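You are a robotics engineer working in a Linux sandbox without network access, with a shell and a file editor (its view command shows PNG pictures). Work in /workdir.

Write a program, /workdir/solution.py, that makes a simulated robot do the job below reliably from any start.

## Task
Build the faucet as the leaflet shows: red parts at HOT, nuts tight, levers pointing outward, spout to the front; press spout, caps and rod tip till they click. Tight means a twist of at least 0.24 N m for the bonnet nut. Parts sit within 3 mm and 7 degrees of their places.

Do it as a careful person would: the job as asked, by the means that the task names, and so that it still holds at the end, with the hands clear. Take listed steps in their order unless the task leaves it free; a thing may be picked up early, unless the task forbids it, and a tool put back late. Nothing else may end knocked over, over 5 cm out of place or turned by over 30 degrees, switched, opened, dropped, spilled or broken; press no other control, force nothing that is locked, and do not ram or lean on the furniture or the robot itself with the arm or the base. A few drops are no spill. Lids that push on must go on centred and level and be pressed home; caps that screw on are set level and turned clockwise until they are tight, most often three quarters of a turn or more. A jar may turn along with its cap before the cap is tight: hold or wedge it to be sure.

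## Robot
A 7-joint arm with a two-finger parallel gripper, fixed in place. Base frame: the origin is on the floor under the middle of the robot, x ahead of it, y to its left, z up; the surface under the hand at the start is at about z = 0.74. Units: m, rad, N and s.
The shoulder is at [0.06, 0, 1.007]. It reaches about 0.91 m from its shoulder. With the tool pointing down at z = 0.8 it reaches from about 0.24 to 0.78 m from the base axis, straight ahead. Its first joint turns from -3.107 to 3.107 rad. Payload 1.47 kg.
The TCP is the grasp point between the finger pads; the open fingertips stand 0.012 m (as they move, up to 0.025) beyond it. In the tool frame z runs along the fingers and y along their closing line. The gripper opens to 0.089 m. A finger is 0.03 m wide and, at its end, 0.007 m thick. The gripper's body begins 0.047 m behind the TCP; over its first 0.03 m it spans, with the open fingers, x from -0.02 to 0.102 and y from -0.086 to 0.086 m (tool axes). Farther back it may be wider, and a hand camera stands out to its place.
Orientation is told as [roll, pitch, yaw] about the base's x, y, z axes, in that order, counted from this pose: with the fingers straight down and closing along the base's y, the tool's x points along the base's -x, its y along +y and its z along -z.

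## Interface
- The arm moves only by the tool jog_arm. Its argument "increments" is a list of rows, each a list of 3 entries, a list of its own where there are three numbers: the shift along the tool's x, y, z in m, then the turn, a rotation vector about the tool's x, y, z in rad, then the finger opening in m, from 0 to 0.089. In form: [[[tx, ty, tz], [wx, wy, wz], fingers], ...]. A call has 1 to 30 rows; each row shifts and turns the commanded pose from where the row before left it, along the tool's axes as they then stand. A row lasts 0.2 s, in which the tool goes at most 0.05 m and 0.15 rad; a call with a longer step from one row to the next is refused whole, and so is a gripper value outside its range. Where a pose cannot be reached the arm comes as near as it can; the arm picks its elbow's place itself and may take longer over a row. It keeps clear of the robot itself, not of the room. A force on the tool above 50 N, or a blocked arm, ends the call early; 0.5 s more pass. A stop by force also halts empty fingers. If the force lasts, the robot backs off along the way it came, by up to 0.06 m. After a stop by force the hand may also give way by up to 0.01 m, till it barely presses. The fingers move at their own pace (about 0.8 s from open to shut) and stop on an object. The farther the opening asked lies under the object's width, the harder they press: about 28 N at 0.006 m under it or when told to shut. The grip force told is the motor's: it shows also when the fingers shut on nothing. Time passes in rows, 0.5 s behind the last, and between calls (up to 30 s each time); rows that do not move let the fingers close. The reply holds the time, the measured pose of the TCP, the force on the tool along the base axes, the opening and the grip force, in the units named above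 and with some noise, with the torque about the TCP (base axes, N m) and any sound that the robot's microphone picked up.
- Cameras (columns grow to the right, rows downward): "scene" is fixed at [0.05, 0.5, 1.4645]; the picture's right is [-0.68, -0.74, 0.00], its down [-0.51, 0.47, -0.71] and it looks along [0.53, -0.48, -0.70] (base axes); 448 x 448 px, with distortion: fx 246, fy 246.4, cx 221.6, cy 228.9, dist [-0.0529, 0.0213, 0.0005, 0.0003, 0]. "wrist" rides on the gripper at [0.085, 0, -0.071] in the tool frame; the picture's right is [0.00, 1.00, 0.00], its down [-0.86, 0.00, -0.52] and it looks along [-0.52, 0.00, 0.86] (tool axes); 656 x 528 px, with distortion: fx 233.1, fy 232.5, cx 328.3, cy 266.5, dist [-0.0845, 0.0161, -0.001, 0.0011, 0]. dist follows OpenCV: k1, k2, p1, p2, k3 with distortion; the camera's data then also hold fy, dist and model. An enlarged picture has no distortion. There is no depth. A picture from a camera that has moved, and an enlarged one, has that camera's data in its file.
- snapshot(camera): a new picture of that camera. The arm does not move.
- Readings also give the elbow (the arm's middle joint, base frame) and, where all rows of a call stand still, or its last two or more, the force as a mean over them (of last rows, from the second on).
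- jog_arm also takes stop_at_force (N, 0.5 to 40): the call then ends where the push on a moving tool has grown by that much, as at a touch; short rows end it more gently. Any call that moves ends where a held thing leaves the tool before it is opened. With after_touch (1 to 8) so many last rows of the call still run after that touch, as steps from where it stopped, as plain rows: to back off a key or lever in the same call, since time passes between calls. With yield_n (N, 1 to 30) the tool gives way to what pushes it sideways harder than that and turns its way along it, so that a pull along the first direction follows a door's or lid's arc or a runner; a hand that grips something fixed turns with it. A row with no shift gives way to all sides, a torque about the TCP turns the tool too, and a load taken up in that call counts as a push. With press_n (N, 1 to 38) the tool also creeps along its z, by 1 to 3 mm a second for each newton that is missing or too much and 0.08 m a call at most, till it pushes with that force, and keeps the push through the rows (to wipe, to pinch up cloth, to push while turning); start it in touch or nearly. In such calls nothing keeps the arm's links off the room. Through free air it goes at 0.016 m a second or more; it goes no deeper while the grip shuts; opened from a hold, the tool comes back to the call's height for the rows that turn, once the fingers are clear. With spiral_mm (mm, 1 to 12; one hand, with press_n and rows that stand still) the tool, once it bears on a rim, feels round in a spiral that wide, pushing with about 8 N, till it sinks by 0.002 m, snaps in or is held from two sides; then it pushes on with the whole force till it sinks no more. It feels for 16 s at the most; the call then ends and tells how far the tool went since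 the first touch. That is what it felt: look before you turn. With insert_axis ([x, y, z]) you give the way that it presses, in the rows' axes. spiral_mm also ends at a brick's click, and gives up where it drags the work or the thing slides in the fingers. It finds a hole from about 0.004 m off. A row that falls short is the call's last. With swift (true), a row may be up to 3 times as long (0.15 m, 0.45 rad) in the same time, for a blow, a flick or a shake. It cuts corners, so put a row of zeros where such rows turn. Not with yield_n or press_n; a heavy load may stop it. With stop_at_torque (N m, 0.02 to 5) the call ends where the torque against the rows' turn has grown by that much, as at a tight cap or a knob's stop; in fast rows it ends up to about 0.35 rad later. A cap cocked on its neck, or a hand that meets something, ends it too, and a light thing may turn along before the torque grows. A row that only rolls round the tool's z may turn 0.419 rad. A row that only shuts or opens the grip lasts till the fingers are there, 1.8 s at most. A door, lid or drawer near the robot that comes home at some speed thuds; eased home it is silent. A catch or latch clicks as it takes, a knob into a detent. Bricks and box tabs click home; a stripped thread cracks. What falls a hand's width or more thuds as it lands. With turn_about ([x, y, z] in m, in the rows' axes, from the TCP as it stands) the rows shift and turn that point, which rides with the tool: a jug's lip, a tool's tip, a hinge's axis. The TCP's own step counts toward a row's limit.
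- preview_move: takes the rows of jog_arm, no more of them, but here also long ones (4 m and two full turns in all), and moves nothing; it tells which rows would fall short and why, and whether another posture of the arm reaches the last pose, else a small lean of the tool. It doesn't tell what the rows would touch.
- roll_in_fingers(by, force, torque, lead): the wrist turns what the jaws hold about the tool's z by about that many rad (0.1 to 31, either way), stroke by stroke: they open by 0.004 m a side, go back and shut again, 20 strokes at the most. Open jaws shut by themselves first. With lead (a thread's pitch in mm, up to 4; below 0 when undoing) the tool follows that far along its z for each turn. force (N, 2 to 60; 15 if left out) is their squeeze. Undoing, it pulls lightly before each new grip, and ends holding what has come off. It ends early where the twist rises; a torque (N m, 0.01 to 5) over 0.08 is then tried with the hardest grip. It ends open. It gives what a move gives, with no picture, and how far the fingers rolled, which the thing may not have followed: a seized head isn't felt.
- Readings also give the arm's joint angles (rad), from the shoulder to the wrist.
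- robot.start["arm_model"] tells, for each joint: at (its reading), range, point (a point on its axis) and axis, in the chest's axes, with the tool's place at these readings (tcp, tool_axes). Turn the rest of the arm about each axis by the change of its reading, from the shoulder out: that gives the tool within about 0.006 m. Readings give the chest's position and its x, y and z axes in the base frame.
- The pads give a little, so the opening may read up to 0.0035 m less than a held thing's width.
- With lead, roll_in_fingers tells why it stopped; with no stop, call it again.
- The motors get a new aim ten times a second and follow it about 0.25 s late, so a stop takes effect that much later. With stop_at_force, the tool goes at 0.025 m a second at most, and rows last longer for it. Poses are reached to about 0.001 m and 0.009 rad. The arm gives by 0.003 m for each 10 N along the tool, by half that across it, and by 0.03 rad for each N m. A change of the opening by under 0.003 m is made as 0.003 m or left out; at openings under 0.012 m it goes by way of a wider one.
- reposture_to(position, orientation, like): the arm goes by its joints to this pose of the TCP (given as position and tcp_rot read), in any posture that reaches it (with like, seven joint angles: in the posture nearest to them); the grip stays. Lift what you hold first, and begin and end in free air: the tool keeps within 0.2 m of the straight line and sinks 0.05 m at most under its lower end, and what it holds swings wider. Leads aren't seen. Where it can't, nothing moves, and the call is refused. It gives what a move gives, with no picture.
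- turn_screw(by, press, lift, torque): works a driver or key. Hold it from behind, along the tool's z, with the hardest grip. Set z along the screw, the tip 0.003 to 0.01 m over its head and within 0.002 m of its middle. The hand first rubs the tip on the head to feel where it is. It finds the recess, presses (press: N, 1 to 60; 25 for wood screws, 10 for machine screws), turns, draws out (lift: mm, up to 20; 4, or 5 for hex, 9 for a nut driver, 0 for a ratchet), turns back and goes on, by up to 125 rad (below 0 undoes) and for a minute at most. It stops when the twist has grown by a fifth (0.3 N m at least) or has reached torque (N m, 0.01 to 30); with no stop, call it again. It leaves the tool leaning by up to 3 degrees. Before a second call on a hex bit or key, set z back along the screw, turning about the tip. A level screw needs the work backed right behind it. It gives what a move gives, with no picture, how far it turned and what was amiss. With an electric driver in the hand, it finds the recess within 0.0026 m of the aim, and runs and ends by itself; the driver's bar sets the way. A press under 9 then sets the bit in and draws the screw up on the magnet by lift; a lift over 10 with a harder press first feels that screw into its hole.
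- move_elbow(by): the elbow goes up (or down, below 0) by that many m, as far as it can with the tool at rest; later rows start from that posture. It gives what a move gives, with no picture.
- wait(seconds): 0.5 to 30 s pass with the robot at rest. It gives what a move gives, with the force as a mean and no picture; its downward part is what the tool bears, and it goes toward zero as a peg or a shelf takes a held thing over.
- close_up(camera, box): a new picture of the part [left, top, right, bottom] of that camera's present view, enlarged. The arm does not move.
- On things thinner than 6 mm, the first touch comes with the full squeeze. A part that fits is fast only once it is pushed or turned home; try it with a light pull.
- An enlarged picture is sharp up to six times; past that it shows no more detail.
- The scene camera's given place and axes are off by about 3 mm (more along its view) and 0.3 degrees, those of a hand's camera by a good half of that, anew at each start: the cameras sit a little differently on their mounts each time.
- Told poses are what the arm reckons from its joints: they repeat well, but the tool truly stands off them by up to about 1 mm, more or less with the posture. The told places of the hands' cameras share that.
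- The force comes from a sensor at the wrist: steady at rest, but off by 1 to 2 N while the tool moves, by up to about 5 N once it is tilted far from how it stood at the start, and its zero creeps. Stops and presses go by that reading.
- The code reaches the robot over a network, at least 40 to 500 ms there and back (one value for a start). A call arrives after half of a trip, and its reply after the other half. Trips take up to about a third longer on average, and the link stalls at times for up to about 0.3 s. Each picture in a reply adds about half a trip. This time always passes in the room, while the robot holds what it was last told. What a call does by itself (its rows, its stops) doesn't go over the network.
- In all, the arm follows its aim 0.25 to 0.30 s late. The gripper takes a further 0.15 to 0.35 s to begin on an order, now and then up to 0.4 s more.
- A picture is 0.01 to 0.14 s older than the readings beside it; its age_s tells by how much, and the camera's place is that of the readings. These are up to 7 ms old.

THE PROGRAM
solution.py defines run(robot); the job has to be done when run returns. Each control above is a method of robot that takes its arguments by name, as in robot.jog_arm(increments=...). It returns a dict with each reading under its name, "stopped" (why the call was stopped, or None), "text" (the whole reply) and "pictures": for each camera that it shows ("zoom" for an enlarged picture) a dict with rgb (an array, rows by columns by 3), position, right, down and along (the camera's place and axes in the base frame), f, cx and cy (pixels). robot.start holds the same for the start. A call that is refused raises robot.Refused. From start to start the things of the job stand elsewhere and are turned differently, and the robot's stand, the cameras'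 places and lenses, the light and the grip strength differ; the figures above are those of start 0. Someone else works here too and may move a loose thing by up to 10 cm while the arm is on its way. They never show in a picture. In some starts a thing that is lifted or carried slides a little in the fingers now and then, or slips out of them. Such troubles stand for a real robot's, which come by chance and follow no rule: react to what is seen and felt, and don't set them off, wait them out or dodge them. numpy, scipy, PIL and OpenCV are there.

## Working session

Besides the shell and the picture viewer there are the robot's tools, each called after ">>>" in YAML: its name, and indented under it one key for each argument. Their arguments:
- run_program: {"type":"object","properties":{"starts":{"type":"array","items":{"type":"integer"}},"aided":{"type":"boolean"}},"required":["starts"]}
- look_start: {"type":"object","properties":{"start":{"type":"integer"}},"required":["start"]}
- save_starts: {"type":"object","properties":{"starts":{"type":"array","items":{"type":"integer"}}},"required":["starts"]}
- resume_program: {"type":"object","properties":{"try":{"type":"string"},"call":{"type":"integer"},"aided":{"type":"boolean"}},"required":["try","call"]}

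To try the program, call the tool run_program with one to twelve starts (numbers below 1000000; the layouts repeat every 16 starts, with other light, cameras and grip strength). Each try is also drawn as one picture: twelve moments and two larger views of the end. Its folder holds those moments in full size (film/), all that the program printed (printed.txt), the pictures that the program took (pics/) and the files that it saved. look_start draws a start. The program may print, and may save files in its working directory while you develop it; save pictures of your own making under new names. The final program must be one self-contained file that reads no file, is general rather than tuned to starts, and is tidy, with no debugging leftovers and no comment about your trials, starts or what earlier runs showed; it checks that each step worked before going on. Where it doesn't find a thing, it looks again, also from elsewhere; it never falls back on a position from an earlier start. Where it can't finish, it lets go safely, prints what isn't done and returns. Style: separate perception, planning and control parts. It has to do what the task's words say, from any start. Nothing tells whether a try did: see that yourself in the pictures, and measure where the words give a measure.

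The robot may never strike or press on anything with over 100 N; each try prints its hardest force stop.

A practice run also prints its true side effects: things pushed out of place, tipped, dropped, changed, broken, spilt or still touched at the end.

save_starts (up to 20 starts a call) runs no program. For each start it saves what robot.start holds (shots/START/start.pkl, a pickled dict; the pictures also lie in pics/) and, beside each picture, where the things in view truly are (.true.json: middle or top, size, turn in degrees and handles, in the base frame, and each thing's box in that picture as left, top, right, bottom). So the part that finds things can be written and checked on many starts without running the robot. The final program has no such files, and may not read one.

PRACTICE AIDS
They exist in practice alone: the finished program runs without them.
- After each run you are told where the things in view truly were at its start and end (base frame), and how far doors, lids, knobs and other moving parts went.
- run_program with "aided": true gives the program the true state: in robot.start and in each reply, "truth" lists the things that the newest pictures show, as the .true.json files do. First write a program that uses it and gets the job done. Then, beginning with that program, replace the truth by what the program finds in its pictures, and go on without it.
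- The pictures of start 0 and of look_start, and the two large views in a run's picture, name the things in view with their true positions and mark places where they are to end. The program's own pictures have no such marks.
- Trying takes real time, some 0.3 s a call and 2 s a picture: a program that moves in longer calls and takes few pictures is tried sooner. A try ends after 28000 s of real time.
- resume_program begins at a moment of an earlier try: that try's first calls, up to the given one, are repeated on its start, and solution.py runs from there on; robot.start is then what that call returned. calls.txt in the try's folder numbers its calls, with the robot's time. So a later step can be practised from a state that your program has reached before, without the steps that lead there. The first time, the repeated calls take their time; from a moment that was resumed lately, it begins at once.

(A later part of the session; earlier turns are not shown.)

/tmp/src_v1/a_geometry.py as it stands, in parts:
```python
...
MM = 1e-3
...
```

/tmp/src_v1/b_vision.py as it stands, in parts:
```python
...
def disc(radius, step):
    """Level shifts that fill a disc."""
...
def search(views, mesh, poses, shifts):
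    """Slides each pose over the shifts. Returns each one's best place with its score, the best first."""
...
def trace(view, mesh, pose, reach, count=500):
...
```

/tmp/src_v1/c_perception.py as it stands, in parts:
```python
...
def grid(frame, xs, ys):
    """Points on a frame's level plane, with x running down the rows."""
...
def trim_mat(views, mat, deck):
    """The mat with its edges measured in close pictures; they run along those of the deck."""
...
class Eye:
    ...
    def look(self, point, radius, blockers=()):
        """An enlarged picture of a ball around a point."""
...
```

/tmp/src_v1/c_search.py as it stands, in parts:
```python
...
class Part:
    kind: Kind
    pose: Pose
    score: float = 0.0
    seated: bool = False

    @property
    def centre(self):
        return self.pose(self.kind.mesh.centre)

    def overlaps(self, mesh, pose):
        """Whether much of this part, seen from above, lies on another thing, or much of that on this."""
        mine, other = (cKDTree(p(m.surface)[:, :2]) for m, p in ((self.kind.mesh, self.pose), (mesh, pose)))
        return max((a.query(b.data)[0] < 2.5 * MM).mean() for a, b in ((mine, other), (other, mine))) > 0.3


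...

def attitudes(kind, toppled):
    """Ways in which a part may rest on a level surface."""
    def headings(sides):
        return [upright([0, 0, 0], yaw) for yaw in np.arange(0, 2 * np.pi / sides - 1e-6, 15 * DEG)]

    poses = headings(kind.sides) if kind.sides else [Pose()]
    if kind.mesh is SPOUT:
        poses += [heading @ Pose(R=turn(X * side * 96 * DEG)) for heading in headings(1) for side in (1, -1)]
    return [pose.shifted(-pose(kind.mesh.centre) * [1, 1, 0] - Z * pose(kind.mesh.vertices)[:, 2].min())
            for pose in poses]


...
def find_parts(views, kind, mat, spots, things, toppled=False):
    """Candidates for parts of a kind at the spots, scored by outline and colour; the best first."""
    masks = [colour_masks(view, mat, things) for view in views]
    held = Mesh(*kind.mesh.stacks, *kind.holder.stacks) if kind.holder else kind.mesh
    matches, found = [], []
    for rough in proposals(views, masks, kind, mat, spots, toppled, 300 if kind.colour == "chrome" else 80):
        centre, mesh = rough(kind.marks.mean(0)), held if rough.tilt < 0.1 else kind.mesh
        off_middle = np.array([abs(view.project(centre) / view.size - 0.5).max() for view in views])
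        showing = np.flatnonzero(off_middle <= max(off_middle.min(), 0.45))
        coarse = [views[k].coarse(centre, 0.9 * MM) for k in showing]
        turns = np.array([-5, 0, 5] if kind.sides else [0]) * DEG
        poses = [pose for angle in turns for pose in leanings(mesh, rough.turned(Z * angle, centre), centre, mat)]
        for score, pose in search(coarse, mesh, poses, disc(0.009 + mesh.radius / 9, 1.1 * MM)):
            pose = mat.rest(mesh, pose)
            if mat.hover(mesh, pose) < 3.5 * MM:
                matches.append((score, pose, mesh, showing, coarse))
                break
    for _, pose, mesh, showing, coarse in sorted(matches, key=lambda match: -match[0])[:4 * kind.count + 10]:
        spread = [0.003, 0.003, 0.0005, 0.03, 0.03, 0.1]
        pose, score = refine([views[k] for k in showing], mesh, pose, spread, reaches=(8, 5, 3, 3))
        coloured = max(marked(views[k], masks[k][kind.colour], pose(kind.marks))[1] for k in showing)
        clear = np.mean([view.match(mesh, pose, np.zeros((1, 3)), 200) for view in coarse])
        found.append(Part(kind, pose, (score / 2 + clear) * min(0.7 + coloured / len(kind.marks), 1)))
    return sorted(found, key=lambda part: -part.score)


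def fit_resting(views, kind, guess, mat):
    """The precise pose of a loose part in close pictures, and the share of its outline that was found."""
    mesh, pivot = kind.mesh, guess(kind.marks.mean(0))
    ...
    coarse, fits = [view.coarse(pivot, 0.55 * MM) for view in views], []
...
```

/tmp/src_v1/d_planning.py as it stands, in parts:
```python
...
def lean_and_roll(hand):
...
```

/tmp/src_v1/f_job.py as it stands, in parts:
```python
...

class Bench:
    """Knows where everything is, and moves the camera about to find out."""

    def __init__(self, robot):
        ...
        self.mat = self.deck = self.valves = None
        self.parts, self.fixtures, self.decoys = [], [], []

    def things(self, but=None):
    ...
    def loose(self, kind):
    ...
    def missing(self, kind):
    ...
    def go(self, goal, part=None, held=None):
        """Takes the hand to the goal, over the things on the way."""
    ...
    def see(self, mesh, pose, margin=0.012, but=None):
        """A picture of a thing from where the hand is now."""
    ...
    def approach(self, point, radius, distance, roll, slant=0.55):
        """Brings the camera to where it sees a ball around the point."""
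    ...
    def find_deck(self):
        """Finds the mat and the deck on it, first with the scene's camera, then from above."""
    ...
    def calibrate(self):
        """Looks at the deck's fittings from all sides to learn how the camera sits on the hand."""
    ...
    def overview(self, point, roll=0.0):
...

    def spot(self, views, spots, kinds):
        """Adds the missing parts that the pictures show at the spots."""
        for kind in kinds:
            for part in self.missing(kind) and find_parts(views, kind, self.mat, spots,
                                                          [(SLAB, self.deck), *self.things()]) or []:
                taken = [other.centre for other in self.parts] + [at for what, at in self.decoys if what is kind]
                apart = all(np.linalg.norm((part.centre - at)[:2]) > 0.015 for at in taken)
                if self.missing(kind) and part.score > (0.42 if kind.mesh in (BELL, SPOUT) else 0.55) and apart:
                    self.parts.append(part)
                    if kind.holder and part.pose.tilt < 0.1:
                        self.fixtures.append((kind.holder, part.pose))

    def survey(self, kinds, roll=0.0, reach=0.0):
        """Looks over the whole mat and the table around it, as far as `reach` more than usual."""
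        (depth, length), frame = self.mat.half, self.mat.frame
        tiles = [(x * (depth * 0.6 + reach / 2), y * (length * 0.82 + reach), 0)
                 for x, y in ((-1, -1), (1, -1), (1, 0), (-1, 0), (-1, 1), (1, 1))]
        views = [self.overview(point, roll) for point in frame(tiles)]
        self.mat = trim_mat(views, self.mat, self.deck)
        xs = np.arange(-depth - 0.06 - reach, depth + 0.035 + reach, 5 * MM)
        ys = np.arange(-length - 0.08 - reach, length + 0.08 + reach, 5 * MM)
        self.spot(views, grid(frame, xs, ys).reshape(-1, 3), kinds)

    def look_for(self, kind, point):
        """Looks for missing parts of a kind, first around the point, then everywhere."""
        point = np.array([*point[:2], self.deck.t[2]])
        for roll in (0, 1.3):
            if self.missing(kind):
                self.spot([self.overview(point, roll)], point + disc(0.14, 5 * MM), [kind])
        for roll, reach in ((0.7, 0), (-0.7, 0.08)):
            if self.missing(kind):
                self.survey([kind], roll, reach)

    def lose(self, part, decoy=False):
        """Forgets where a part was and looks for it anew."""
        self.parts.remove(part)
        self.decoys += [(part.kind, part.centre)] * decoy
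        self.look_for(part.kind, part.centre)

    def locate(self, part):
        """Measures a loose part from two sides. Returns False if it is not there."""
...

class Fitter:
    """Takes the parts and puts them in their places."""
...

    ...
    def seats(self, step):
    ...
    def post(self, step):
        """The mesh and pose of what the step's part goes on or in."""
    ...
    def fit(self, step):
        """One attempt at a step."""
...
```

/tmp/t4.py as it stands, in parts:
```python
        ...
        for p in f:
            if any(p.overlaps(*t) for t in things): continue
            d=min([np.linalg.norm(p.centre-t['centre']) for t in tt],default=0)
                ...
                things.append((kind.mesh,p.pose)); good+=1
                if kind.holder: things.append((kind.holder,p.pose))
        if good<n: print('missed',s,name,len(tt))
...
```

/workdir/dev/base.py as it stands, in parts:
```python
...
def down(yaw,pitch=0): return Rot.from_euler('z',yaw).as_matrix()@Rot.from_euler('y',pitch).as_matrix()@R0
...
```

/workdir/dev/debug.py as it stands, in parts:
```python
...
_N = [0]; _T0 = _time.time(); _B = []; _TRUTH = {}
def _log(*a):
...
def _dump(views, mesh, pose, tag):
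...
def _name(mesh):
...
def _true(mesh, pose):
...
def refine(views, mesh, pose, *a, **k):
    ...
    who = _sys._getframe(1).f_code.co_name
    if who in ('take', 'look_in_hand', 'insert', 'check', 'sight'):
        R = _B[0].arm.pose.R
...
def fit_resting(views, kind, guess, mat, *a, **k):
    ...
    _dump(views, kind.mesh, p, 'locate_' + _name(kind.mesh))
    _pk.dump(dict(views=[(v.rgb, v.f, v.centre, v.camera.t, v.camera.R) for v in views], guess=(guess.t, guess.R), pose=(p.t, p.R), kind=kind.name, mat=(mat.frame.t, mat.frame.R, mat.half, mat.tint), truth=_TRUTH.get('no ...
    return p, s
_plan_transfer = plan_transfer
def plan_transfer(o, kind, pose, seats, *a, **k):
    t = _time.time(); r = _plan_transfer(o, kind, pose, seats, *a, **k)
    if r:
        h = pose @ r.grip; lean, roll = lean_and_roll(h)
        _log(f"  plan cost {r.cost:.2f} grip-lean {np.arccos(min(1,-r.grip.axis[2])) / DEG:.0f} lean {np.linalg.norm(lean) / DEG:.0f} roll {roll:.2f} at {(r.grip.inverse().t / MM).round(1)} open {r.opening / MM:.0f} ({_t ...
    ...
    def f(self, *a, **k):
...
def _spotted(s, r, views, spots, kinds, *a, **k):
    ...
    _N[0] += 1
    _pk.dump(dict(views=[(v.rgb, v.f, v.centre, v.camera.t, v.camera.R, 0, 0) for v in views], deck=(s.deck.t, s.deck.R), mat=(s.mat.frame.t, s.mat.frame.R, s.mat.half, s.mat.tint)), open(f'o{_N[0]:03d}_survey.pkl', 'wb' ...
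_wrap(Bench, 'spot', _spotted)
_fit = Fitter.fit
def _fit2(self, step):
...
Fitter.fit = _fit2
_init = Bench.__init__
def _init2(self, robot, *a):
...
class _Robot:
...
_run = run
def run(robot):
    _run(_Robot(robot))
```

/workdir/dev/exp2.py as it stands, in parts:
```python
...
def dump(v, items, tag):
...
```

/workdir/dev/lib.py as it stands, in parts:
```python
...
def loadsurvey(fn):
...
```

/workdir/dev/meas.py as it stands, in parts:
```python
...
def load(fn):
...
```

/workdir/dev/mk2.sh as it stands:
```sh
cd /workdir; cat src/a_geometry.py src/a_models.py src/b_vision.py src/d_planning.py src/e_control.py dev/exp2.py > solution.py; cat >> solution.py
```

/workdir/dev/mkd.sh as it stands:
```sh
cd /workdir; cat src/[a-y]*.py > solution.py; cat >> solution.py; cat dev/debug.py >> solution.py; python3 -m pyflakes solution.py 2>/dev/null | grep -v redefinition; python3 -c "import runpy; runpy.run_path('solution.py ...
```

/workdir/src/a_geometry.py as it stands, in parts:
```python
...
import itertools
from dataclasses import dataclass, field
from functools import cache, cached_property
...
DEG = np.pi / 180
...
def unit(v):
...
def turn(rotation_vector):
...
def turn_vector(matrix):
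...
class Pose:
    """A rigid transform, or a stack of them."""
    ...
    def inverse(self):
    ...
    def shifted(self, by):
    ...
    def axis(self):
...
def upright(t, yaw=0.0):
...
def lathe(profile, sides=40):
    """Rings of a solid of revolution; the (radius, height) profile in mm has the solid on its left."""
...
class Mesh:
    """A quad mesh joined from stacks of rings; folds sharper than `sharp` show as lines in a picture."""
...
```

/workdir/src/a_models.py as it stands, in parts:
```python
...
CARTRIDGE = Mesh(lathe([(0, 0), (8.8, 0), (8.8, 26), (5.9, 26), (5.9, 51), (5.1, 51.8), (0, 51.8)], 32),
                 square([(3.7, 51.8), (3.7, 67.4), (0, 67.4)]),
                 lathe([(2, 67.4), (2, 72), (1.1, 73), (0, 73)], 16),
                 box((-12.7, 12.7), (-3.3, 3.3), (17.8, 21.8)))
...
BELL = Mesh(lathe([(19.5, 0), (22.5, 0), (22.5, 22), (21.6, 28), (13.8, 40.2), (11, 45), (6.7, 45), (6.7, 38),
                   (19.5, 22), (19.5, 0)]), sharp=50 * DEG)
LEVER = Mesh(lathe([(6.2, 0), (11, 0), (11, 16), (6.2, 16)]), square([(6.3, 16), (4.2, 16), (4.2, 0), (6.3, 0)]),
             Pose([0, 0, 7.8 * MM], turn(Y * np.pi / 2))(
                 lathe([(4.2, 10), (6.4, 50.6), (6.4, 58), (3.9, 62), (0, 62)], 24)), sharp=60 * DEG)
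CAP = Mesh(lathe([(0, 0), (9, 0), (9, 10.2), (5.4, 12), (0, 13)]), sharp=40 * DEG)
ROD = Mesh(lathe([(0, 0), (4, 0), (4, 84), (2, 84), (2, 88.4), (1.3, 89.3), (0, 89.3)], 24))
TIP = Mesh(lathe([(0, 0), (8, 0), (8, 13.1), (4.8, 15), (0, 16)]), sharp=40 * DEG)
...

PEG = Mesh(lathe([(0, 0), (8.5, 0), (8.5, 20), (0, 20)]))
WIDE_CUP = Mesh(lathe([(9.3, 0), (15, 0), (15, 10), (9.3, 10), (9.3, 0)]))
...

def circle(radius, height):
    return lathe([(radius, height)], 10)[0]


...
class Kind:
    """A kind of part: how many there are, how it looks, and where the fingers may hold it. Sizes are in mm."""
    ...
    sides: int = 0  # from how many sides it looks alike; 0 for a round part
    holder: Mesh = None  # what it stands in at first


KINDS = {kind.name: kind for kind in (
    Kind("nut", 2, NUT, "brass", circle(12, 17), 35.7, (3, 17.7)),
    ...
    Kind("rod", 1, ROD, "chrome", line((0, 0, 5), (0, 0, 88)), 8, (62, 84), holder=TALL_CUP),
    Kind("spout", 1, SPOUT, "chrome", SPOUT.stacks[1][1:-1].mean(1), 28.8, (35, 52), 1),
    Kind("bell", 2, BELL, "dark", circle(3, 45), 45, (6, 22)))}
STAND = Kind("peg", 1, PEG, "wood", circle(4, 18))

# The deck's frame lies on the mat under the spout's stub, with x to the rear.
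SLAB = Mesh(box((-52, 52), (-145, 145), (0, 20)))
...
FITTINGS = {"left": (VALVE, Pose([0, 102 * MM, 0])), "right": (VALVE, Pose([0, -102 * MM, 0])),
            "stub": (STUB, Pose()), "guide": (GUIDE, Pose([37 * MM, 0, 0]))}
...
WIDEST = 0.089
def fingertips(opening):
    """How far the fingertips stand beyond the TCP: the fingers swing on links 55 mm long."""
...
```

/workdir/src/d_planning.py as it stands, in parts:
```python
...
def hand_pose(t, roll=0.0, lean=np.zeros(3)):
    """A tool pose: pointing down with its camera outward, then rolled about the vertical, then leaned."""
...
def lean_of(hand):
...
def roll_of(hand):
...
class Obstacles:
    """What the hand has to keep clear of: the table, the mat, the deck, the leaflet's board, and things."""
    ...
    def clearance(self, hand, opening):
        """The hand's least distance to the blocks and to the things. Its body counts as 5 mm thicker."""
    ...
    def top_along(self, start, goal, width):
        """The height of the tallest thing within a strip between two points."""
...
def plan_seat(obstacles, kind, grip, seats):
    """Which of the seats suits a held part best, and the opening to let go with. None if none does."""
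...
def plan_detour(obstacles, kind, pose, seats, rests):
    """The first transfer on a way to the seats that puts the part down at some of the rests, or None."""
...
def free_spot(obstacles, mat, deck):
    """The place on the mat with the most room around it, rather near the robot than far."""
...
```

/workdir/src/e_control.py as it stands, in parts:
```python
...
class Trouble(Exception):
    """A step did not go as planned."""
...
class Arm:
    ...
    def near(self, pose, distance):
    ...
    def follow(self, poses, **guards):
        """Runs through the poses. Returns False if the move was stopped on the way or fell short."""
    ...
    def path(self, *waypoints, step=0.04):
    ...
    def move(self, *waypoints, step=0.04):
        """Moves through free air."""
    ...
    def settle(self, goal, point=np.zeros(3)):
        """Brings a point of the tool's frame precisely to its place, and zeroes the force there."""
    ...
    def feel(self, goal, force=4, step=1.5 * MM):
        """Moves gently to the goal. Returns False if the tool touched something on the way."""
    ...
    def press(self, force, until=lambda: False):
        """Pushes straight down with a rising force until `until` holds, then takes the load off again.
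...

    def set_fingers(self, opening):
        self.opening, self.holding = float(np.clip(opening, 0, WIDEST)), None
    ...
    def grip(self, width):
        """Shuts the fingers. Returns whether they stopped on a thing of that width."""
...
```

```bash
cd /workdir; python3 - <<'EOF'
def sub(fn, old, new):
    s=open(fn).read(); assert s.count(old)==1,(fn,old,s.count(old)); open(fn,'w').write(s.replace(old,new))
p='src/a_models.py'
sub(p,'''    holder: Mesh = None  # what it stands in at first
''','''    holder: "Kind" = None  # what it stands in or on at first
''')
s=open(p).read()
a=s.index('PEG = Mesh'); b=s.index('\n\ndef circle')
s=s[:a].rstrip('\n')+'\n'+s[b:]
s=s.replace('''KINDS = {kind.name''','''PEG = Kind("peg", 1, Mesh(lathe([(0, 0), (8.5, 0), (8.5, 20), (0, 20)])), "wood", circle(4, 18))
WIDE_CUP = Kind("wide cup", 2, Mesh(lathe([(9.3, 0), (15, 0), (15, 10), (9.3, 10), (9.3, 0)])), "wood", circle(12, 10))
TALL_CUP = Kind("tall cup", 1, Mesh(lathe([(4.5, 0), (11, 0), (11, 23), (4.5, 23), (4.5, 0)])), "wood", circle(8, 23))
KINDS = {kind.name''').replace('STAND = Kind("peg", 1, PEG, "wood", circle(4, 18))\n','').replace('28.8, (35, 52), 1),','28.8, (35, 52), 1, PEG),')
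open(p,'w').write(s)
p='src/c_search.py'
sub(p,'*kind.holder.stacks)','*kind.holder.mesh.stacks)')
sub(p,'''    seated: bool = False
''','''    seated: bool = False
    shunned: list = field(default_factory=list)  # hand poses with which taking it has failed
''')
p='src/f_job.py'
s=open(p).read()
a=s.index('    def spot(self'); b=s.index('# =====',a)
s=s[:a]+'''    def spot(self, views, spots, kinds):
        """Adds the missing parts that the pictures show at the spots."""
        for kind in filter(self.missing, kinds):
            known = [thing for thing in self.things() if not kind.holder or thing[0] is not kind.holder.mesh]
            for part in find_parts(views, kind, self.mat, spots, [(SLAB, self.deck), *known], kind in self.toppled):
                misleading = any(what is kind and np.linalg.norm(part.centre - at) < 0.015 for what, at in self.decoys)
                if self.missing(kind) and part.score > 0.42 and not misleading and not part.overlaps(known):
                    self.parts.append(part)
                    known.append((kind.mesh, part.pose))
                    self.note_holder(part)

    def note_holder(self, part):
        """A tall part that stands has its holder under it."""
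        holder = part.kind.holder
        if holder and part.pose.tilt < 0.15 and part.score > SURE:
            beneath = [other for other in self.loose(holder) if np.linalg.norm(other.pose.t - part.pose.t) < 0.01]
            if beneath or self.missing(holder):
                self.parts = [other for other in self.parts if other not in beneath]
                self.parts.append(Part(holder, upright([*part.pose.t[:2], self.deck.t[2]]), 1.0))

    def survey(self, kinds, roll=0.0, reach=0.0):
        """Looks over the whole mat and the table around it, as far as `reach` more than usual."""
        (depth, length), frame = self.mat.half, self.mat.frame
        tiles = [(x * (depth * 0.6 + reach / 2), y * (length * 0.82 + reach), 0)
                 for x, y in ((-1, -1), (1, -1), (1, 0), (-1, 0), (-1, 1), (1, 1))]
        views = [self.overview(point, roll) for point in frame(tiles)]
        if self.mat.table_tint is None:
            self.mat = trim_mat(views, self.mat, self.deck)
        xs = np.arange(-depth - 0.06 - reach, depth + 0.035 + reach, 5 * MM)
        ys = np.arange(-length - 0.08 - reach, length + 0.08 + reach, 5 * MM)
        self.spot(views, grid(frame, xs, ys).reshape(-1, 3), kinds)

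    def verify(self, kind):
        """Takes a close look at the doubtful parts of a kind. Returns whether all of that kind are known."""
        for part in self.loose(kind):
            if part.score < SURE and not self.locate(part):
                self.parts.remove(part)
                self.decoys.append((kind, part.centre))
        return not self.missing(kind)

    def look_for(self, kind, point=None):
        """Looks for the missing parts of a kind, first around the point, then everywhere."""
        for roll in (0, 1.3) if point is not None else ():
            if self.verify(kind):
                return
            point = np.array([*point[:2], self.deck.t[2]])
            self.spot([self.overview(point, roll)], point + disc(0.14, 5 * MM), [kind])
        for roll, reach in ((0.7, 0), (-0.7, 0.08)):
            if self.verify(kind):
                return
            self.survey([kind], roll, reach)
        if not self.verify(kind):
            self.decoys.clear()

    def take_stock(self):
        """Finds all loose parts anew, and makes sure of the tall ones first."""
        self.parts = [part for part in self.parts if part.seated or part.kind.name not in KINDS]
        self.survey(KINDS.values())
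        for kind in sorted(KINDS.values(), key=lambda kind: -kind.mesh.radius):
            self.look_for(kind)
        for spout in self.loose(KINDS["spout"]):
            self.look_for(PEG, spout.centre)

    def close_views(self, mesh, pose, but=None):
        """Pictures of a thing from two sides."""
        views, self.arm.opening = [], WIDEST
        for roll in (0.9, -0.9) if roll_of(self.arm.aim) > 0 else (-0.9, 0.9):
            self.approach(pose(mesh.centre), mesh.radius, 0.19 + 0.7 * mesh.radius, roll)
            views.append(self.see(mesh, pose, margin=0.016, but=but))
        return views

    def locate(self, part):
        """Measures a loose part. Returns False if it is not there."""
        kind, views = part.kind, self.close_views(part.kind.mesh, part.pose)
        fits = [fit_resting(views, kind, part.pose, self.mat)]
        if fits[0][1] < 0.55:
            coarse, spots = [view.coarse(part.centre, 0.6 * MM) for view in views], part.centre + disc(0.03, 4 * MM)
            others = find_parts(coarse, kind, self.mat, spots, [(SLAB, self.deck)], kind in self.toppled)
            fits += [fit_resting(views, kind, other.pose, self.mat) for other in others[:2]]
        pose, score = max(fits, key=lambda fit: fit[1])
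        if score < 0.42:
            return False
        part.pose, part.score = pose, 1.0
        self.note_holder(part)
        return True


'''+s[b:]
s=s.replace('''        self.parts, self.fixtures, self.decoys = [], [], []
''','''        self.parts, self.fixtures = [], []
        self.decoys = []  # kinds and places that looked right from afar but not from near
        self.toppled = set()  # kinds of which a part may have fallen over
''').replace('''class Bench:
''','''SURE = 0.65  # the score from which a part that was seen from afar needs no closer look


class Bench:
''')
open(p,'w').write(s)
sub('src/c_search.py','''    def overlaps(self, mesh, pose):
        """Whether much of this part, seen from above, lies on another thing, or much of that on this."""
        mine, other = (cKDTree(p(m.surface)[:, :2]) for m, p in ((self.kind.mesh, self.pose), (mesh, pose)))
        return max((a.query(b.data)[0] < 2.5 * MM).mean() for a, b in ((mine, other), (other, mine))) > 0.3
''','''    def overlaps(self, things):
        """Whether this part and one of the things would take up the same room."""
        mine, *others = (cKDTree(pose(mesh.surface)) for mesh, pose in [(self.kind.mesh, self.pose), *things])
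        return any((a.query(b.data)[0] < 3 * MM).mean() > 0.25
                   for other in others for a, b in ((mine, other), (other, mine)))
''')
EOF
sed -i 's/any(p.overlaps(\*t) for t in things)/p.overlaps(things)/; s/things.append((kind.holder,p.pose))/things.append((kind.holder.mesh,p.pose))/' /tmp/t4.py
grep -E "check|look_in_hand|insert" runs/020_start0/printed.txt | cut -c1-150 | head -60
```

```text
[52|102]   look_in_hand ring s=0.82 d(tool)=[-0.3  0.1 -0. ] r=[ 0.   0.  -0.6] err [-0.7 -0.4 -0. ] tilt 0 yaw -139.0
[53|102]   insert valve s=0.68 d(tool)=[-0.6 -0.6 -0. ] r=[-0.   0.  -0.1] 
[61|112]   check ring s=0.78 d(tool)=[-0.9 -0.6  1.2] r=[ 0.   0.1 -0.6] err [ 0.1 -0.4 -0.2] tilt 0 yaw -139.0
[73|130]   look_in_hand ring s=0.78 d(tool)=[-0.1  0.   0.2] r=[-0.   0.1  0.6] err [-0.  -0.7  0.2] tilt 0 yaw -74.0
[74|130]   insert stub s=0.75 d(tool)=[-0.1  0.1 -0. ] r=[ 0. -0. -0.] 
[83|142]   check ring s=0.74 d(tool)=[ 0.1  0.4 -0.5] r=[0.1 0.1 0.9] err [ 0.1  0.2 -0.1] tilt 0 yaw -74.0
[98|165]   look_in_hand ring s=0.85 d(tool)=[-0.1  0.1 -0.1] r=[ 0.4 -1.   0.5] err [-0.4 -0.5 -0.4] tilt 1 yaw -72.0
[99|165]   insert valve s=0.71 d(tool)=[-0.   0.6  0. ] r=[ 0. -0. -0.] 
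[106|175]   check ring s=0.77 d(tool)=[0.2 0.8 0.1] r=[ 0.1  0.1 -0.1] err [ 0.1  0.2 -0.3] tilt 0 yaw -71.0
[121|196]   look_in_hand cartridge s=0.68 d(tool)=[0.2 0.2 0. ] r=[-0.3 -0.3 -0. ] err [ 0.  -0.2  0.8] tilt 0 yaw -90.0
[122|196]   insert valve s=0.77 d(tool)=[-0.3 -0.4  0. ] r=[-0. -0. -0.] 
[132|208]   check cartridge s=0.73 d(tool)=[ 0.3 -0.8 -0.4] r=[ 0.1  0.  -0.2] err [0.4 0.  0.7] tilt 0 yaw -90.0
[147|230]   look_in_hand cartridge s=0.64 d(tool)=[-0.  -0.1  0. ] r=[ 0.2 -0.3 -0. ] err [-0.2 -0.8  0.5] tilt 0 yaw -90.0
[148|230]   insert valve s=0.75 d(tool)=[-0.2  0.8 -0. ] r=[0. 0. 0.] 
[158|242]   check cartridge s=0.74 d(tool)=[ 0.4  0.8 -0.7] r=[-0.   0.1 -0. ] err [-0.6 -0.8  0.3] tilt 0 yaw -90.0
[173|264]   look_in_hand nut s=0.73 d(tool)=[-0.1  0.1  0.4] r=[-0.1  0.1 -0.1] err [-0.1 -0.6  0.1] tilt 0 yaw -104.0
[174|264]   insert cartridge s=0.71 d(tool)=[ 0.5 -0.6 -0. ] r=[ 0.   0.  -0.1] err [ 0.5 -0.   0.7] tilt 0 yaw -90.0
[197|384]   check nut s=0.78 d(tool)=[-0.3  0.6  0.8] r=[-0.2  0.4 -2. ] err [-0.1 -0.1  0.2] tilt 0 yaw -114.0
[209|403]   look_in_hand nut s=0.72 d(tool)=[-0.3  0.1  0.1] r=[ 0.3  0.1 -0.4] err [-0.3  0.3  0.1] tilt 1 yaw -72.0
[210|403]   insert cartridge s=0.72 d(tool)=[0.6 0.3 0. ] r=[-0.  0.  0.] err [-0.5 -0.3  0.7] tilt 0 yaw -90.0
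[243|541]   check nut s=0.76 d(tool)=[ 0.1  0.5 -0.2] r=[ 0.2  0.4 -0.1] err [-0.3 -0.3 -0.4] tilt 0 yaw -85.0
[258|566]   look_in_hand bell s=0.87 d(tool)=[ 0.1  0.1 -0.1] r=[0.1 0.1 0.4] err [-0.5 -0.8 -0.1] tilt 0 yaw 26.0
[259|566]   insert cartridge s=0.66 d(tool)=[ 0.1 -0.5 -0. ] r=[-0.   0.  -0.2] err [ 0.1 -0.2  0.7] tilt 0 yaw -90.0
[269|580]   check bell s=0.85 d(tool)=[-0.2 -1.1  2. ] r=[ 0.   0.2 -1.5] err [-0.4  0.2  0.4] tilt 0 yaw 22.0
[281|602]   look_in_hand bell s=0.71 d(tool)=[0.1 0.  0.5] r=[-0.1  0.  -0.2] err [0.1 0.  0.1] tilt 0 yaw -73.0
[282|602]   insert cartridge s=0.73 d(tool)=[-0.7  0.4  0. ] r=[0.  0.  0.1] err [ 0.2 -0.2  0.7] tilt 0 yaw -90.0
[289|614]   check bell s=0.84 d(tool)=[-0.2  0.6  0.1] r=[ 0.1  0.2 -0. ] err [-0.3 -0.5  0.2] tilt 0 yaw -73.0
[317|660]   look_in_hand lever s=0.62 d(tool)=[-1.  -0.5  1.5] r=[ 0.4 -1.6 -1.4] err [0.3 0.2 0. ] tilt 2 yaw 92.0
[318|660]   insert cartridge s=0.00 d(tool)=[0. 0. 0.] r=[0. 0. 0.] err [-0.8 -0.8  0.7] tilt 0 yaw -90.0
[325|668]   check lever s=0.78 d(tool)=[0.4 0.2 0.2] r=[-1.2 -3.6 -0.5] err [ 0.4 -0.8 -1. ] tilt 4 yaw 90.0
[340|692]   look_in_hand lever s=0.77 d(tool)=[-0.6 -0.  -0.2] r=[-0.2  0.1  0. ] err [-0.2 -1.2  0.3] tilt 1 yaw -90.0
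[341|692]   insert cartridge s=0.70 d(tool)=[-0.4 -0.7 -0. ] r=[-0.  -0.   0.1] err [ 0.3 -0.4  0.7] tilt 0 yaw -90.0
[351|703]   check lever s=0.85 d(tool)=[-0.7 -0.4  2.7] r=[0.1 4.  0. ] err [ 0.6 -1.1 -0.6] tilt 4 yaw -90.0
[366|730]   look_in_hand cap s=0.72 d(tool)=[-0.3  0.   0.2] r=[-0.2 -0.2  0.4] err [ 0.1 -0.2 -0.4] tilt 1 yaw 111.0
[367|730]   insert cartridge s=0.78 d(tool)=[ 0.8 -0.9  0. ] r=[-0. -0.  0.] err [-0.3  0.3  0.7] tilt 0 yaw -90.0
[391|756]   check cap s=0.86 d(tool)=[ 0.6 -0.7 -0.7] r=[-0.2 -0.2  0.3] err [-0.4  0.  -0.8] tilt 0 yaw 112.0
[403|777]   look_in_hand cap s=0.75 d(tool)=[-0.3  0.1  0.4] r=[-0.   0.   0.7] err [-0.3 -0.7 -1. ] tilt 0 yaw -91.0
[404|777]   insert cartridge s=0.65 d(tool)=[-0.3  0.6  0. ] r=[ 0.  -0.   0.1] err [ 0.6 -0.5  0.7] tilt 0 yaw -90.0
[414|787]   check cap s=0.83 d(tool)=[-0.9  0.5  2.2] r=[0.  0.2 0.4] err [-0.  -0.3 -0.4] tilt 0 yaw -90.0
[426|810]   look_in_hand rod s=0.72 d(tool)=[-0.3 -0.1  0.1] r=[ 0.2 -0.2  0. ] err [-0.3 -0.1  0.3] tilt 0 yaw -133.0
[427|810]   insert guide s=0.78 d(tool)=[-0.  -0.1  0. ] r=[ 0. -0. -0.] 
[437|822]   check rod s=0.76 d(tool)=[-0.  -0.1 -0.3] r=[-0.  -0.3  0.2] err [ 0.  -0.3  0.2] tilt 0 yaw -133.0
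[449|843]   look_in_hand tip s=0.57 d(tool)=[ 0.4  0.1 -0.5] r=[-0.   0.2  0. ] err [ 0.3 -0.6 -0.1] tilt 0 yaw 63.0
[450|843]   insert rod s=0.78 d(tool)=[ 0.3 -0.2  0. ] r=[ 0. -0. -0.] err [ 0.4 -0.2 -0.1] tilt 0 yaw -133.0
[473|867]   check tip s=0.90 d(tool)=[ 0.3  0.3 -0.5] r=[ 0.  -0.2 -0.4] err [ 0.4 -0.7 -0.1] tilt 0 yaw 63.0
```

```bash
cd /workdir; python3 - <<'EOF'
def sub(fn, old, new):
    s=open(fn).read(); assert s.count(old)==1,(fn,old,s.count(old)); open(fn,'w').write(s.replace(old,new))
sub('src/c_search.py','''        mine, *others = (cKDTree(pose(mesh.surface)) for mesh, pose in [(self.kind.mesh, self.pose), *things])
        return any((a.query(b.data)[0] < 3 * MM).mean() > 0.25
                   for other in others for a, b in ((mine, other), (other, mine)))
''','''        mine = self.pose(self.kind.mesh.surface)
        for mesh, pose in things:
            other = pose(mesh.surface)
            top = max(min(mine[:, 2].max(), other[:, 2].max()), mine[:, 2].min(), other[:, 2].min())
            a, b = (cKDTree(points[points[:, 2] <= top, :2]) for points in (mine, other))
            if max((a.query(b.data)[0] < 2.5 * MM).mean(), (b.query(a.data)[0] < 2.5 * MM).mean()) > 0.35:
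                return True
        return False
''')
sub('src/c_search.py','''def fit_resting(''','''def fit_on_post(views, kind, seat):
    """The pose of a part that is on its post but may have stopped short or askew, and its score."""
    tips = [Z * 0] + [turn(Z * a) @ X * tilt * DEG for tilt in (9, 18, 28) for a in np.arange(8) * np.pi / 4]
    turns = np.arange(0, 360 / kind.sides, 15) * DEG if kind.sides else [0]
    poses = [seat.turned(Z * angle).turned(tip, seat(kind.mesh.centre)) for tip in tips for angle in turns]
    shifts = (disc(4 * MM, 1 * MM)[:, None] + np.arange(-6, 32, 1.3)[:, None] * Z * MM).reshape(-1, 3)
    found = search([view.coarse(seat.t, 0.7 * MM) for view in views], kind.mesh, poses, shifts)
    return max((refine(views, kind.mesh, pose, [0.002, 0.002, 0.002, 0.08, 0.08, 0.1], reaches=(8, 5, 3))
                for _, pose in found[:4]), key=lambda fit: fit[1])


def fit_in_hand(view, mesh, hand, held):
    """The pose of a held part in the tool's frame, and its score. It may have slid between the pads."""
    spread = np.array([0.8 * MM, 0.5 * MM, 0.8 * MM, 0.01, 0.02, 0.02])
    pose, score = refine([view], mesh, hand @ held, spread, hand.R, reaches=(12, 6, 3))
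    slides = disc(0.012, 0.6 * MM)[:, [0, 2, 1]] @ hand.R.T
    poses = [hand @ held.turned(Y * angle * DEG, Z * 0.015) for angle in np.arange(-24, 25, 3)]
    for _, slid in search([view.coarse(pose(mesh.centre), 0.45 * MM)], mesh, poses, slides)[:3]:
        slid, slid_score = refine([view], mesh, slid, spread * [2, 1, 2, 1, 3, 1], hand.R, reaches=(8, 5, 3))
        if slid_score > score + 0.04:
            pose, score = slid, slid_score
    return hand.inverse() @ pose, score


def fit_resting(''')
p='src/f_job.py'
s=open(p).read()
a=s.index('class Fitter:')
s=s[:a]+'''class Handler:
    """Takes one part, carries it and sets it down."""
    NUDGES = [(0, 0, 0), (0.8, 0, 0), (-0.8, 0, 0), (0, 0.7, 0), (0, -0.7, 0), (0, 0, 4), (0, 0, -4), (1.6, 0, 0),
              (-1.6, 0, 0), (0.8, 0.8, 0), (-0.8, -0.8, 0), (0.8, -0.8, 0), (-0.8, 0.8, 0)]

    def __init__(self, bench, part):
        self.bench, self.arm, self.part, self.kind = bench, bench.arm, part, part.kind
        self.held = None  # the part's pose in the tool's frame

    def take(self, transfer):
        """Grips the part and lifts it."""
        bench, arm, part, kind = self.bench, self.arm, self.part, self.kind
        hand = part.pose @ transfer.grip
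        back = fingertips(transfer.opening) - transfer.grip.inverse()(kind.mesh.vertices)[:, 2].min() + 0.018
        arm.opening = transfer.opening
        bench.shunned.append(hand)
        bench.go(hand.shifted(-hand.axis * back))
        pose, score = refine([bench.see(kind.mesh, part.pose)], kind.mesh, part.pose,
                             [1 * MM, 1 * MM, 0.3 * MM, 0.005, 0.005, 0.02], reaches=(8, 4, 3))
        if score < 0.35 or np.linalg.norm(pose.t - part.pose.t) > 3 * MM:
            raise Trouble(f"the {kind.name} has moved")
        part.pose, hand = pose, pose @ transfer.grip
        arm.settle(hand.shifted(-hand.axis * (back - 0.012)))
        if not arm.feel(hand, step=3 * MM):
            if not arm.near(hand, 1.5 * MM):
                raise Trouble(f"something is in the way at the {kind.name}")
            arm.move(arm.aim.shifted(Z * 1 * MM))
        if not arm.grip(kind.width * MM):
            raise Trouble(f"the fingers missed the {kind.name}")
        held = arm.pose.inverse() @ part.pose
        self.held = held.shifted(-Y * held([0, 0, kind.band[0] * MM])[1])
        arm.move(arm.aim.shifted(Z * 0.03), step=0.01)

    def look_in_hand(self):
        """Measures how the part sits in the fingers."""
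        mesh, hand = self.kind.mesh, self.arm.pose
        view = self.bench.eye.look((hand @ self.held)(mesh.centre), mesh.radius + 0.008)
        held, score = fit_in_hand(view, mesh, hand, self.held)
        if score > 0.35:
            self.held = held
        self.part.pose = hand @ self.held

    def carry(self, seats, entry):
        """Carries the part to beside and above the best of the seats, from where the camera sees both.
        Returns that seat and the opening to let go with."""
        obstacles = self.bench.obstacles(self.part)
        for _ in range(4):
            held, plan = self.held, plan_seat(obstacles, self.kind, self.held.inverse(), seats)
            if plan is None:
                break
            seat, hand = plan[0], plan[0] @ held.inverse()
            aside = -0.035 * unit(hand.R[:, 0] * [1, 1, 0])
            hover = max(entry + 0.02, obstacles.top_along(seat.t, seat.t + aside, 0.028) - seat.t[2] + 0.01)
            goal = hand.shifted(aside + Z * hover)
            if np.linalg.norm(goal.t - self.arm.aim.t) > 0.09 or self.part.pose.t[2] < seat.t[2] + hover - 0.01:
                self.bench.go(goal, self.part, held)
            else:
                self.arm.move(goal)
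            self.look_in_hand()
            if np.linalg.norm(self.held.t - held.t) < 2.5 * MM and np.trace(self.held.R.T @ held.R) > 2.995:
                return plan
        raise Trouble(f"the {self.kind.name} is held badly")

    def insert(self, seats, mesh, pose):
        """Lowers the part onto or into a post. Returns the opening to let go with."""
        arm, part = self.arm, self.part
        entry = pose(mesh.vertices)[:, 2].max() - seats[0].t[2]
        for nudges in (self.NUDGES[:7], self.NUDGES):
            seat, opening = self.carry(seats, entry)
            seen, score = refine([self.bench.see(mesh, pose, margin=0.004)], mesh, pose,
                                 [0.8 * MM, 0.8 * MM, 0, 0, 0, 0.01], reaches=(10, 5, 3))
            seat = seat.shifted((seen(mesh.centre) - pose(mesh.centre)) * [1, 1, 0] * (score > 0.35))
            above = seat.shifted(Z * (part.pose.t[2] - seat.t[2])) @ self.held.inverse()
            arm.move(above)
            height, across = entry, upright([0, 0, 0], np.arctan2(*above.R[1::-1, 0]))
            for x, y, twist in nudges:
                if twist and not self.kind.sides:
                    continue
                hand = seat.shifted(across([x * MM, y * MM, 0])).turned(Z * twist * DEG) @ self.held.inverse()
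                arm.settle(hand.shifted(Z * (height + 3 * MM)), self.held.t)
                arm.feel(hand.shifted(-Z * 2 * MM), step=2.5 * MM if height > 0.02 else 1.5 * MM)
                part.pose = arm.pose @ self.held
                height = part.pose.t[2] - seat.t[2]
                if height < 1.7 * MM:
                    return opening
                arm.move(arm.aim.shifted(Z * 3 * MM))
            arm.move(above, step=0.01)
            part.pose = arm.pose @ self.held
        raise Trouble(f"the {self.kind.name} does not go down")

    def let_go(self, opening):
        self.arm.set_fingers(opening)
        self.arm.move(self.arm.aim.shifted(-self.arm.aim.axis * 0.045), step=0.015)

    def rests(self):
        """Poses in which the part can be left for a while: on or in its holder, or on a free spot of the mat."""
        bench, kind = self.bench, self.kind
        spot = free_spot(bench.obstacles(self.part), bench.mat, bench.deck)
        holder = self.free_holder()
        return [pose.shifted(holder.pose.t if holder and pose.tilt < 0.1 else spot)
                for pose in attitudes(kind, toppled=True, turned=True) if pose.tilt > 0.1 or holder or not kind.holder]

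    def free_holder(self):
        others = [part.pose.t for part in self.bench.loose(self.kind.holder) and self.bench.parts
                  if part.kind.holder and part is not self.part]
        return next((holder for holder in self.bench.loose(self.kind.holder)
                     if all(np.linalg.norm(holder.pose.t - at) > 0.012 for at in others)), None)

    def put_down(self, rests):
        """Leaves the held part in the best of the rests."""
        arm, holder = self.arm, self.free_holder()
        plan = plan_seat(self.bench.obstacles(self.part), self.kind, self.held.inverse(), rests)
        if plan is None:
            raise Trouble(f"there is no place to put the {self.kind.name} down")
        rests = [rest for rest in rests if np.allclose(rest.t[2], plan[0].t[2]) and abs(rest.tilt - plan[0].tilt) < 0.01]
        if holder and plan[0].tilt < 0.1:
            opening = self.insert(rests, holder.kind.mesh, holder.pose)
        else:
            rest, opening = self.carry(rests, 0.0)
            hand = rest @ self.held.inverse()
            arm.settle(hand.shifted(Z * 0.012))
            arm.feel(hand.shifted(-Z * 4 * MM), force=2.5)
            self.part.pose = arm.pose @ self.held
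        self.let_go(opening)

    def take_for(self, seats, located=False):
        """Takes the part in a grip that suits the seats, putting it down in between where that is needed."""
        bench, part = self.bench, self.part
        for _ in range(5):
            if not located and not bench.locate(part):
                raise Trouble(f"the {self.kind.name} is not where it was")
            obstacles, located = bench.obstacles(part), False
            transfer = plan_transfer(obstacles, self.kind, part.pose, seats, bench.shunned)
            if transfer:
                return self.take(transfer)
            if self.free_holder():
                bench.locate(self.free_holder())
            transfer = plan_detour(obstacles, self.kind, part.pose, seats, self.rests())
            if transfer is None:
                break
            self.take(transfer)
            self.put_down(transfer.seats)
        raise Trouble(f"the hand cannot get at the {self.kind.name}")


class Fitter:
    """Carries out one step of the leaflet."""

    def __init__(self, bench, step):
        self.bench, self.arm, self.step, self.kind = bench, bench.arm, step, KINDS[step.kind]
        foot = bench.deck @ FITTINGS[step.fitting][1]
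        self.seats = [foot @ upright([0, 0, step.height * MM], heading * DEG) for heading in step.headings]
        stems = [(part.kind.mesh, part.pose) for part in bench.parts
                 if part.seated and part.kind.mesh in (CARTRIDGE, ROD) and np.linalg.norm(part.pose.t - foot.t) < 0.03]
        self.post = stems[0] if stems else (FITTINGS[step.fitting][0], foot)
        self.handler, self.placed, self.askew, self.clicks = None, False, False, 0

    @property
    def part(self):
        return self.handler.part

    def nearest_seat(self):
        return max(self.seats, key=lambda seat: np.trace(seat.R.T @ self.part.pose.R))

    def clicked(self):
        return self.arm.clicks > self.clicks

    def place(self):
        """Brings a part to its seat and lets go of it there."""
        bench, arm = self.bench, self.arm
        if not self.askew:
            bench.look_for(self.kind)
            if not bench.loose(self.kind):
                raise Trouble(f"the {self.kind.name} is nowhere to be seen")
            self.handler = Handler(bench, min(bench.loose(self.kind), key=lambda part: np.linalg.norm(
                part.centre - self.seats[0].t) + part.pose.tilt))
        self.handler.take_for(self.seats, located=self.askew)
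        self.clicks = arm.clicks
        opening = self.handler.insert(self.seats, *self.post)
        if self.step.finish in ("push", "press"):
            arm.press(12 if self.step.finish == "push" else 42, self.clicked)
        self.handler.let_go(opening)
        self.part.pose, self.placed = self.nearest_seat(), True

    def screw(self):
        """Screws the nut down until it is tight."""
        arm, kind = self.arm, self.kind
        hand = hand_pose(self.part.pose.t + Z * (kind.band[0] * MM + fingertips(kind.width * MM)))
        arm.opening = (kind.width + 14) * MM
        self.bench.go(hand.shifted(Z * 0.045))
        arm.settle(hand.shifted(Z * 0.02))
        if not arm.feel(hand, step=3 * MM):
            raise Trouble("something is in the way at the nut")
        arm.settle(hand)
        tight = arm.screw(pitch=1.5, torque=0.35)
        self.handler.let_go(arm.opening)
        if not tight:
            raise Trouble("the nut does not come tight")

    def push(self):
        """Presses the part home with the shut fingertips."""
        arm, points = self.arm, self.kind.mesh.surface
        top = points[np.hypot(*points[:, :2].T) < 4 * MM, 2].max()
        hand = hand_pose(self.part.pose.t + Z * (top + fingertips(0)))
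        self.bench.go(hand.shifted(Z * 0.04))
        arm.set_fingers(0)
        arm.settle(hand.shifted(Z * 5 * MM))
        arm.feel(hand.shifted(-Z * 4 * MM), force=3)
        arm.press(42, self.clicked)
        arm.move(hand.shifted(Z * 0.03))
        if not self.clicked():
            raise Trouble(f"the {self.kind.name} does not click")

    def sits(self, pose, low, high):
        """Whether a pose is on the seat's axis, level and rightly turned, and between two heights over it in mm."""
        off = self.nearest_seat().inverse() @ pose
        turned = bool(self.kind.sides) and abs(off.yaw) > 6 * DEG
        return np.hypot(*off.t[:2]) < 2.5 * MM and low < off.t[2] / MM < high and off.tilt < 6.5 * DEG and not turned

    def check(self):
        """Looks whether the part is home: from where the hand is and, if in doubt, from two more sides."""
        mesh, sinks = self.kind.mesh, self.step.sinks
        home = self.nearest_seat().shifted(-Z * sinks * MM)
        self.arm.set_fingers(0.06)
        views = [self.bench.see(mesh, home)]
        for doubt in (False, True):
            views += self.bench.close_views(mesh, home) if doubt else []
            shifts = np.arange(-2, 12, 0.4)[:, None] * Z * MM
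            pose = search([view.coarse(home.t, 0.4 * MM) for view in views], mesh, [home], shifts)[0][1]
            pose, score = refine(views, mesh, pose, [0.4 * MM, 0.4 * MM, 3 * MM, 0.03, 0.03, 0.05])
            if score > 0.5 and self.sits(pose, -sinks - 2.2, -sinks + 2.2):
                self.part.pose, self.part.seated = home.turned(Z * (home.inverse() @ pose).yaw), True
                return
        raise Trouble(f"the {self.kind.name} does not sit right")

    def recover(self):
        """Frees the hand after trouble, and finds out where things are now."""
        bench, arm = self.bench, self.arm
        if arm.holding:
            arm.rise(0.04)
            self.handler.put_down(self.handler.rests())
        arm.back_off()
        self.placed = self.askew = False
        if self.handler and self.handler.held:
            bench.toppled.add(self.kind)
            seat = self.nearest_seat()
            pose, score = fit_on_post(bench.close_views(self.kind.mesh, seat.shifted(Z * 0.01)), self.kind, seat)
            if score > 0.55:
                self.part.pose = pose
                self.placed = self.sits(pose, -self.step.sinks - 2, 2)
                self.askew = not self.placed
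                return
        self.handler = None
        bench.take_stock()

    def run(self):
        self.bench.shunned = []
        for attempt in range(7):
            try:
                if attempt:
                    self.recover()
                if not self.placed:
                    self.place()
                if self.step.finish == "screw":
                    self.screw()
                if self.step.finish in ("push", "press") and not self.clicked():
                    self.push()
                return self.check()
            except Trouble as trouble:
                print(f"{self.step}: {trouble}")
        raise Trouble(f"{self.step} failed again and again")


def run(robot):
    bench, steps = Bench(robot), leaflet("left", "right")
    try:
        bench.find_deck()
        bench.calibrate()
        bench.take_stock()
        steps = leaflet(*bench.valves)
        while steps:
            Fitter(bench, steps[0]).run()
            steps.pop(0)
        print("The faucet is built.")
    except Trouble as trouble:
        print(f"Stopped: {trouble}. Not done: {', '.join(map(str, steps))}.")
    bench.arm.back_off()
    bench.arm.rise(0.1)
'''
s=s.replace('''        self.toppled = set()''','''        self.shunned = []  # hand poses with which the present step has been tried
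        self.toppled = set()''')
open(p,'w').write(s)
sub('src/c_search.py','''    shunned: list = field(default_factory=list)  # hand poses with which taking it has failed
''','')
sub('src/a_geometry.py','import dataclass, field','import dataclass')
sub('src/c_search.py','''def attitudes(kind, toppled):''','''def attitudes(kind, toppled, turned=False):''')
sub('src/c_search.py','''if kind.sides else [Pose()]
    if kind.mesh''','''if kind.sides else [Pose()]
    if turned:
        poses = headings(1)
    if kind.mesh''')
sub('src/e_control.py','''    def set_fingers(self''','''    def rise(self, height):
        self.follow(self.path(self.aim.shifted(Z * height), step=0.015))

    def back_off(self):
        """Lets go of whatever the fingers touch and draws the hand back."""
        self.set_fingers(self.width + 8 * MM if self.opening < self.width - 1 * MM else self.opening)
        self.follow(self.path(self.aim.shifted(-self.aim.axis * 0.045), step=0.015))

    def set_fingers(self''')
p='dev/debug.py'
sub(p,"h = pose @ r.grip; lean, roll = lean_and_roll(h)","h = pose @ r.grip; lean, roll = lean_of(h), roll_of(h)")
sub(p,"    t = _time.time(); r = _plan_transfer(o, kind, pose, seats, *a, **k)\n","    t = _time.time(); r = _plan_transfer(o, kind, pose, seats, *a, **k)\n    if k.get('hasty'): return r\n")
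sub(p,"if who in ('take', 'look_in_hand', 'insert', 'check', 'sight'):","if who in ('take', 'insert', 'check', 'sight'):")
s=open(p).read()
a=s.index('_fit = Fitter.fit'); b=s.index('_init = Bench')
s=s[:a]+'''_fit = Fitter.run
def _fit2(self):
    _log(f'STEP {self.step} real {_time.time() - _T0:.0f}s')
    return _fit(self)
Fitter.run = _fit2
_tinit = Trouble.__init__
def _tinit2(self, *a):
    _log('TROUBLE', *a, 'at', _B[0].arm.pose.t.round(3), 'in', [f.name for f in _tb.extract_stack()[-6:-1]]); _tinit(self, *a)
Trouble.__init__ = _tinit2
_fit_in_hand = fit_in_hand
def fit_in_hand(view, mesh, hand, held):
    h, s = _fit_in_hand(view, mesh, hand, held)
    _log(f"  in_hand {_name(mesh)} s={s:.2f} d(tool)={((h(mesh.centre) - held(mesh.centre)) / MM).round(1)} r={(turn_vector(h.R @ held.R.T) / DEG).round(1)}", _true(mesh, hand @ h))
    _dump([view], mesh, hand @ h, 'in_hand_' + _name(mesh))
    if s < 0.55 or np.linalg.norm(h.t - held.t) > 2 * MM: _pk.dump(dict(view=(view.rgb, view.f, view.centre, view.camera.t, view.camera.R), hand=(hand.t, hand.R), held=(held.t, held.R), mesh=_name(mesh), width=_B[0].arm.width, truth=_TRUTH.get('now')), open(f'o{_N[0]:03d}_hand.pkl', 'wb'))
    return h, s
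_fit_on_post = fit_on_post
def fit_on_post(views, kind, seat):
    p, s = _fit_on_post(views, kind, seat); off = seat.inverse() @ p
    _log(f"  on_post {kind.name} s={s:.2f} off {(off.t / MM).round(1)} tilt {off.tilt / DEG:.0f}", _true(kind.mesh, p))
    _dump(views, kind.mesh, p, 'on_post'); return p, s
'''+s[b:]
s=s.replace("mat=(s.mat.frame.t, s.mat.frame.R, s.mat.half, s.mat.tint))","mat=(s.mat.frame.t, s.mat.frame.R, s.mat.half, s.mat.tint, s.mat.table_tint), truth=_TRUTH.get('now'))").replace("mat.half, mat.tint), truth","mat.half, mat.tint, mat.table_tint), truth")
s=s.replace("    _run(_Robot(robot))","    _run(_Robot(robot)); _log(f'END real {_time.time() - _T0:.0f}s')")
open(p,'w').write(s)
EOF
cat > dev/spout_only.py <<'EOF'
_leaflet = leaflet
def leaflet(hot, cold):
    return [s for s in _leaflet(hot, cold) if s.kind in ("spout", "rod", "tip") or (s.kind, s.fitting) == ("ring", "stub")]
EOF
sh dev/mkd.sh < dev/spout_only.py
cat > /tmp/p1.py <<'EOF'
exec(open('/workdir/dev/lib.py').read())
P=pickle.load(open('/tmp/sp2.pkl','rb')); kind=KINDS['spout']
for s in (5,9,12,14):
    vs,deck,mat=loadsurvey(f'/workdir/runs/021_start{s}/spout.pkl'); pose=Pose(*P[s])
    peg=deck@upright([-.08,-.34,0]); things=[(m,deck@p) for m,p in FITTINGS.values()]+[(PEG.mesh,peg),(ROD,deck@Pose([.037,0,.02])),(TIP,deck@Pose([.037,0,.105]))]
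    for y in (1,-1): things+=[(BELL,deck@Pose([0,.102*y,.03])),(LEVER,deck@upright([0,.102*y,.076],y*np.pi/2)),(CAP,deck@Pose([0,.102*y,.092]))]
    o=Obstacles(mat,deck,things); seats=[deck@upright([0,0,.0315],np.pi)]
    t=time.time(); tr=plan_transfer(o,kind,pose,seats); spot=free_spot(o,mat,deck)
    if not tr:
        rests=[p.shifted(peg.t if p.tilt<.1 else spot) for p in attitudes(kind,True,True)]
        tr=plan_detour(o,kind,pose,seats,rests)
    h=pose@tr.grip; seat,op=plan_seat(o,kind,tr.grip,tr.seats); g=seat@tr.grip
    print(s,round(time.time()-t,1),'cost',round(tr.cost,2),'pick lean',(lean_of(h)/DEG).round(),'roll',roll_of(h).round(2),'grip',(tr.grip.t*1e3).round(1),tr.grip.axis.round(2),tr.grip.R[:,1].round(1),'open',tr.opening,'seat tilt',round(seat.tilt/DEG),'lean',(lean_of(g)/DEG).round(),'roll',roll_of(g).round(2),len(tr.seats),np.round(o.clearance(h,tr.opening),4),np.round(o.clearance(g,op),4))
EOF
python3 /tmp/p1.py
```

```text
5 34.0 cost 3.69 pick lean [-24. -58.   0.] roll -0.49 grip [ -0.  -18.5  52.5] [ 0.    0.54 -0.84] [-1.  0.  0.] open 0.042800000000000005 seat tilt 0 lean [29. 16. -0.] roll -1.21 24 [0.0114 0.02  ] [0.0245 0.0091]
9 41.1 cost 4.2 pick lean [-23.  18.   0.] roll 0.84 grip [ 0.  15.4 41.5] [-0.   -0.92 -0.39] [-1.  0.  0.] open 0.042800000000000005 seat tilt 0 lean [ 17. -65.   0.] roll 0.16 24 [0.0057 0.0087] [0.0111 0.0033]
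12 31.5 cost 3.74 pick lean [ 56. -29.   0.] roll 0.97 grip [ -0.  -18.5  52.5] [ 0.    0.54 -0.84] [-1.  0.  0.] open 0.042800000000000005 seat tilt 0 lean [23. 23. -0.] roll -1.01 24 [0.009 0.02 ] [0.0245 0.0091]
14 0.1 cost 0.13 pick lean [-0. -2.  0.] roll 0.88 grip [ 0.   0.  59.7] [ 0.  0. -1.] [0. 1. 0.] open 0.042800000000000005 seat tilt 0 lean [ 0. -0.  0.] roll 0.2 1 [0.0356 0.0161] [0.0477 0.0122]
```

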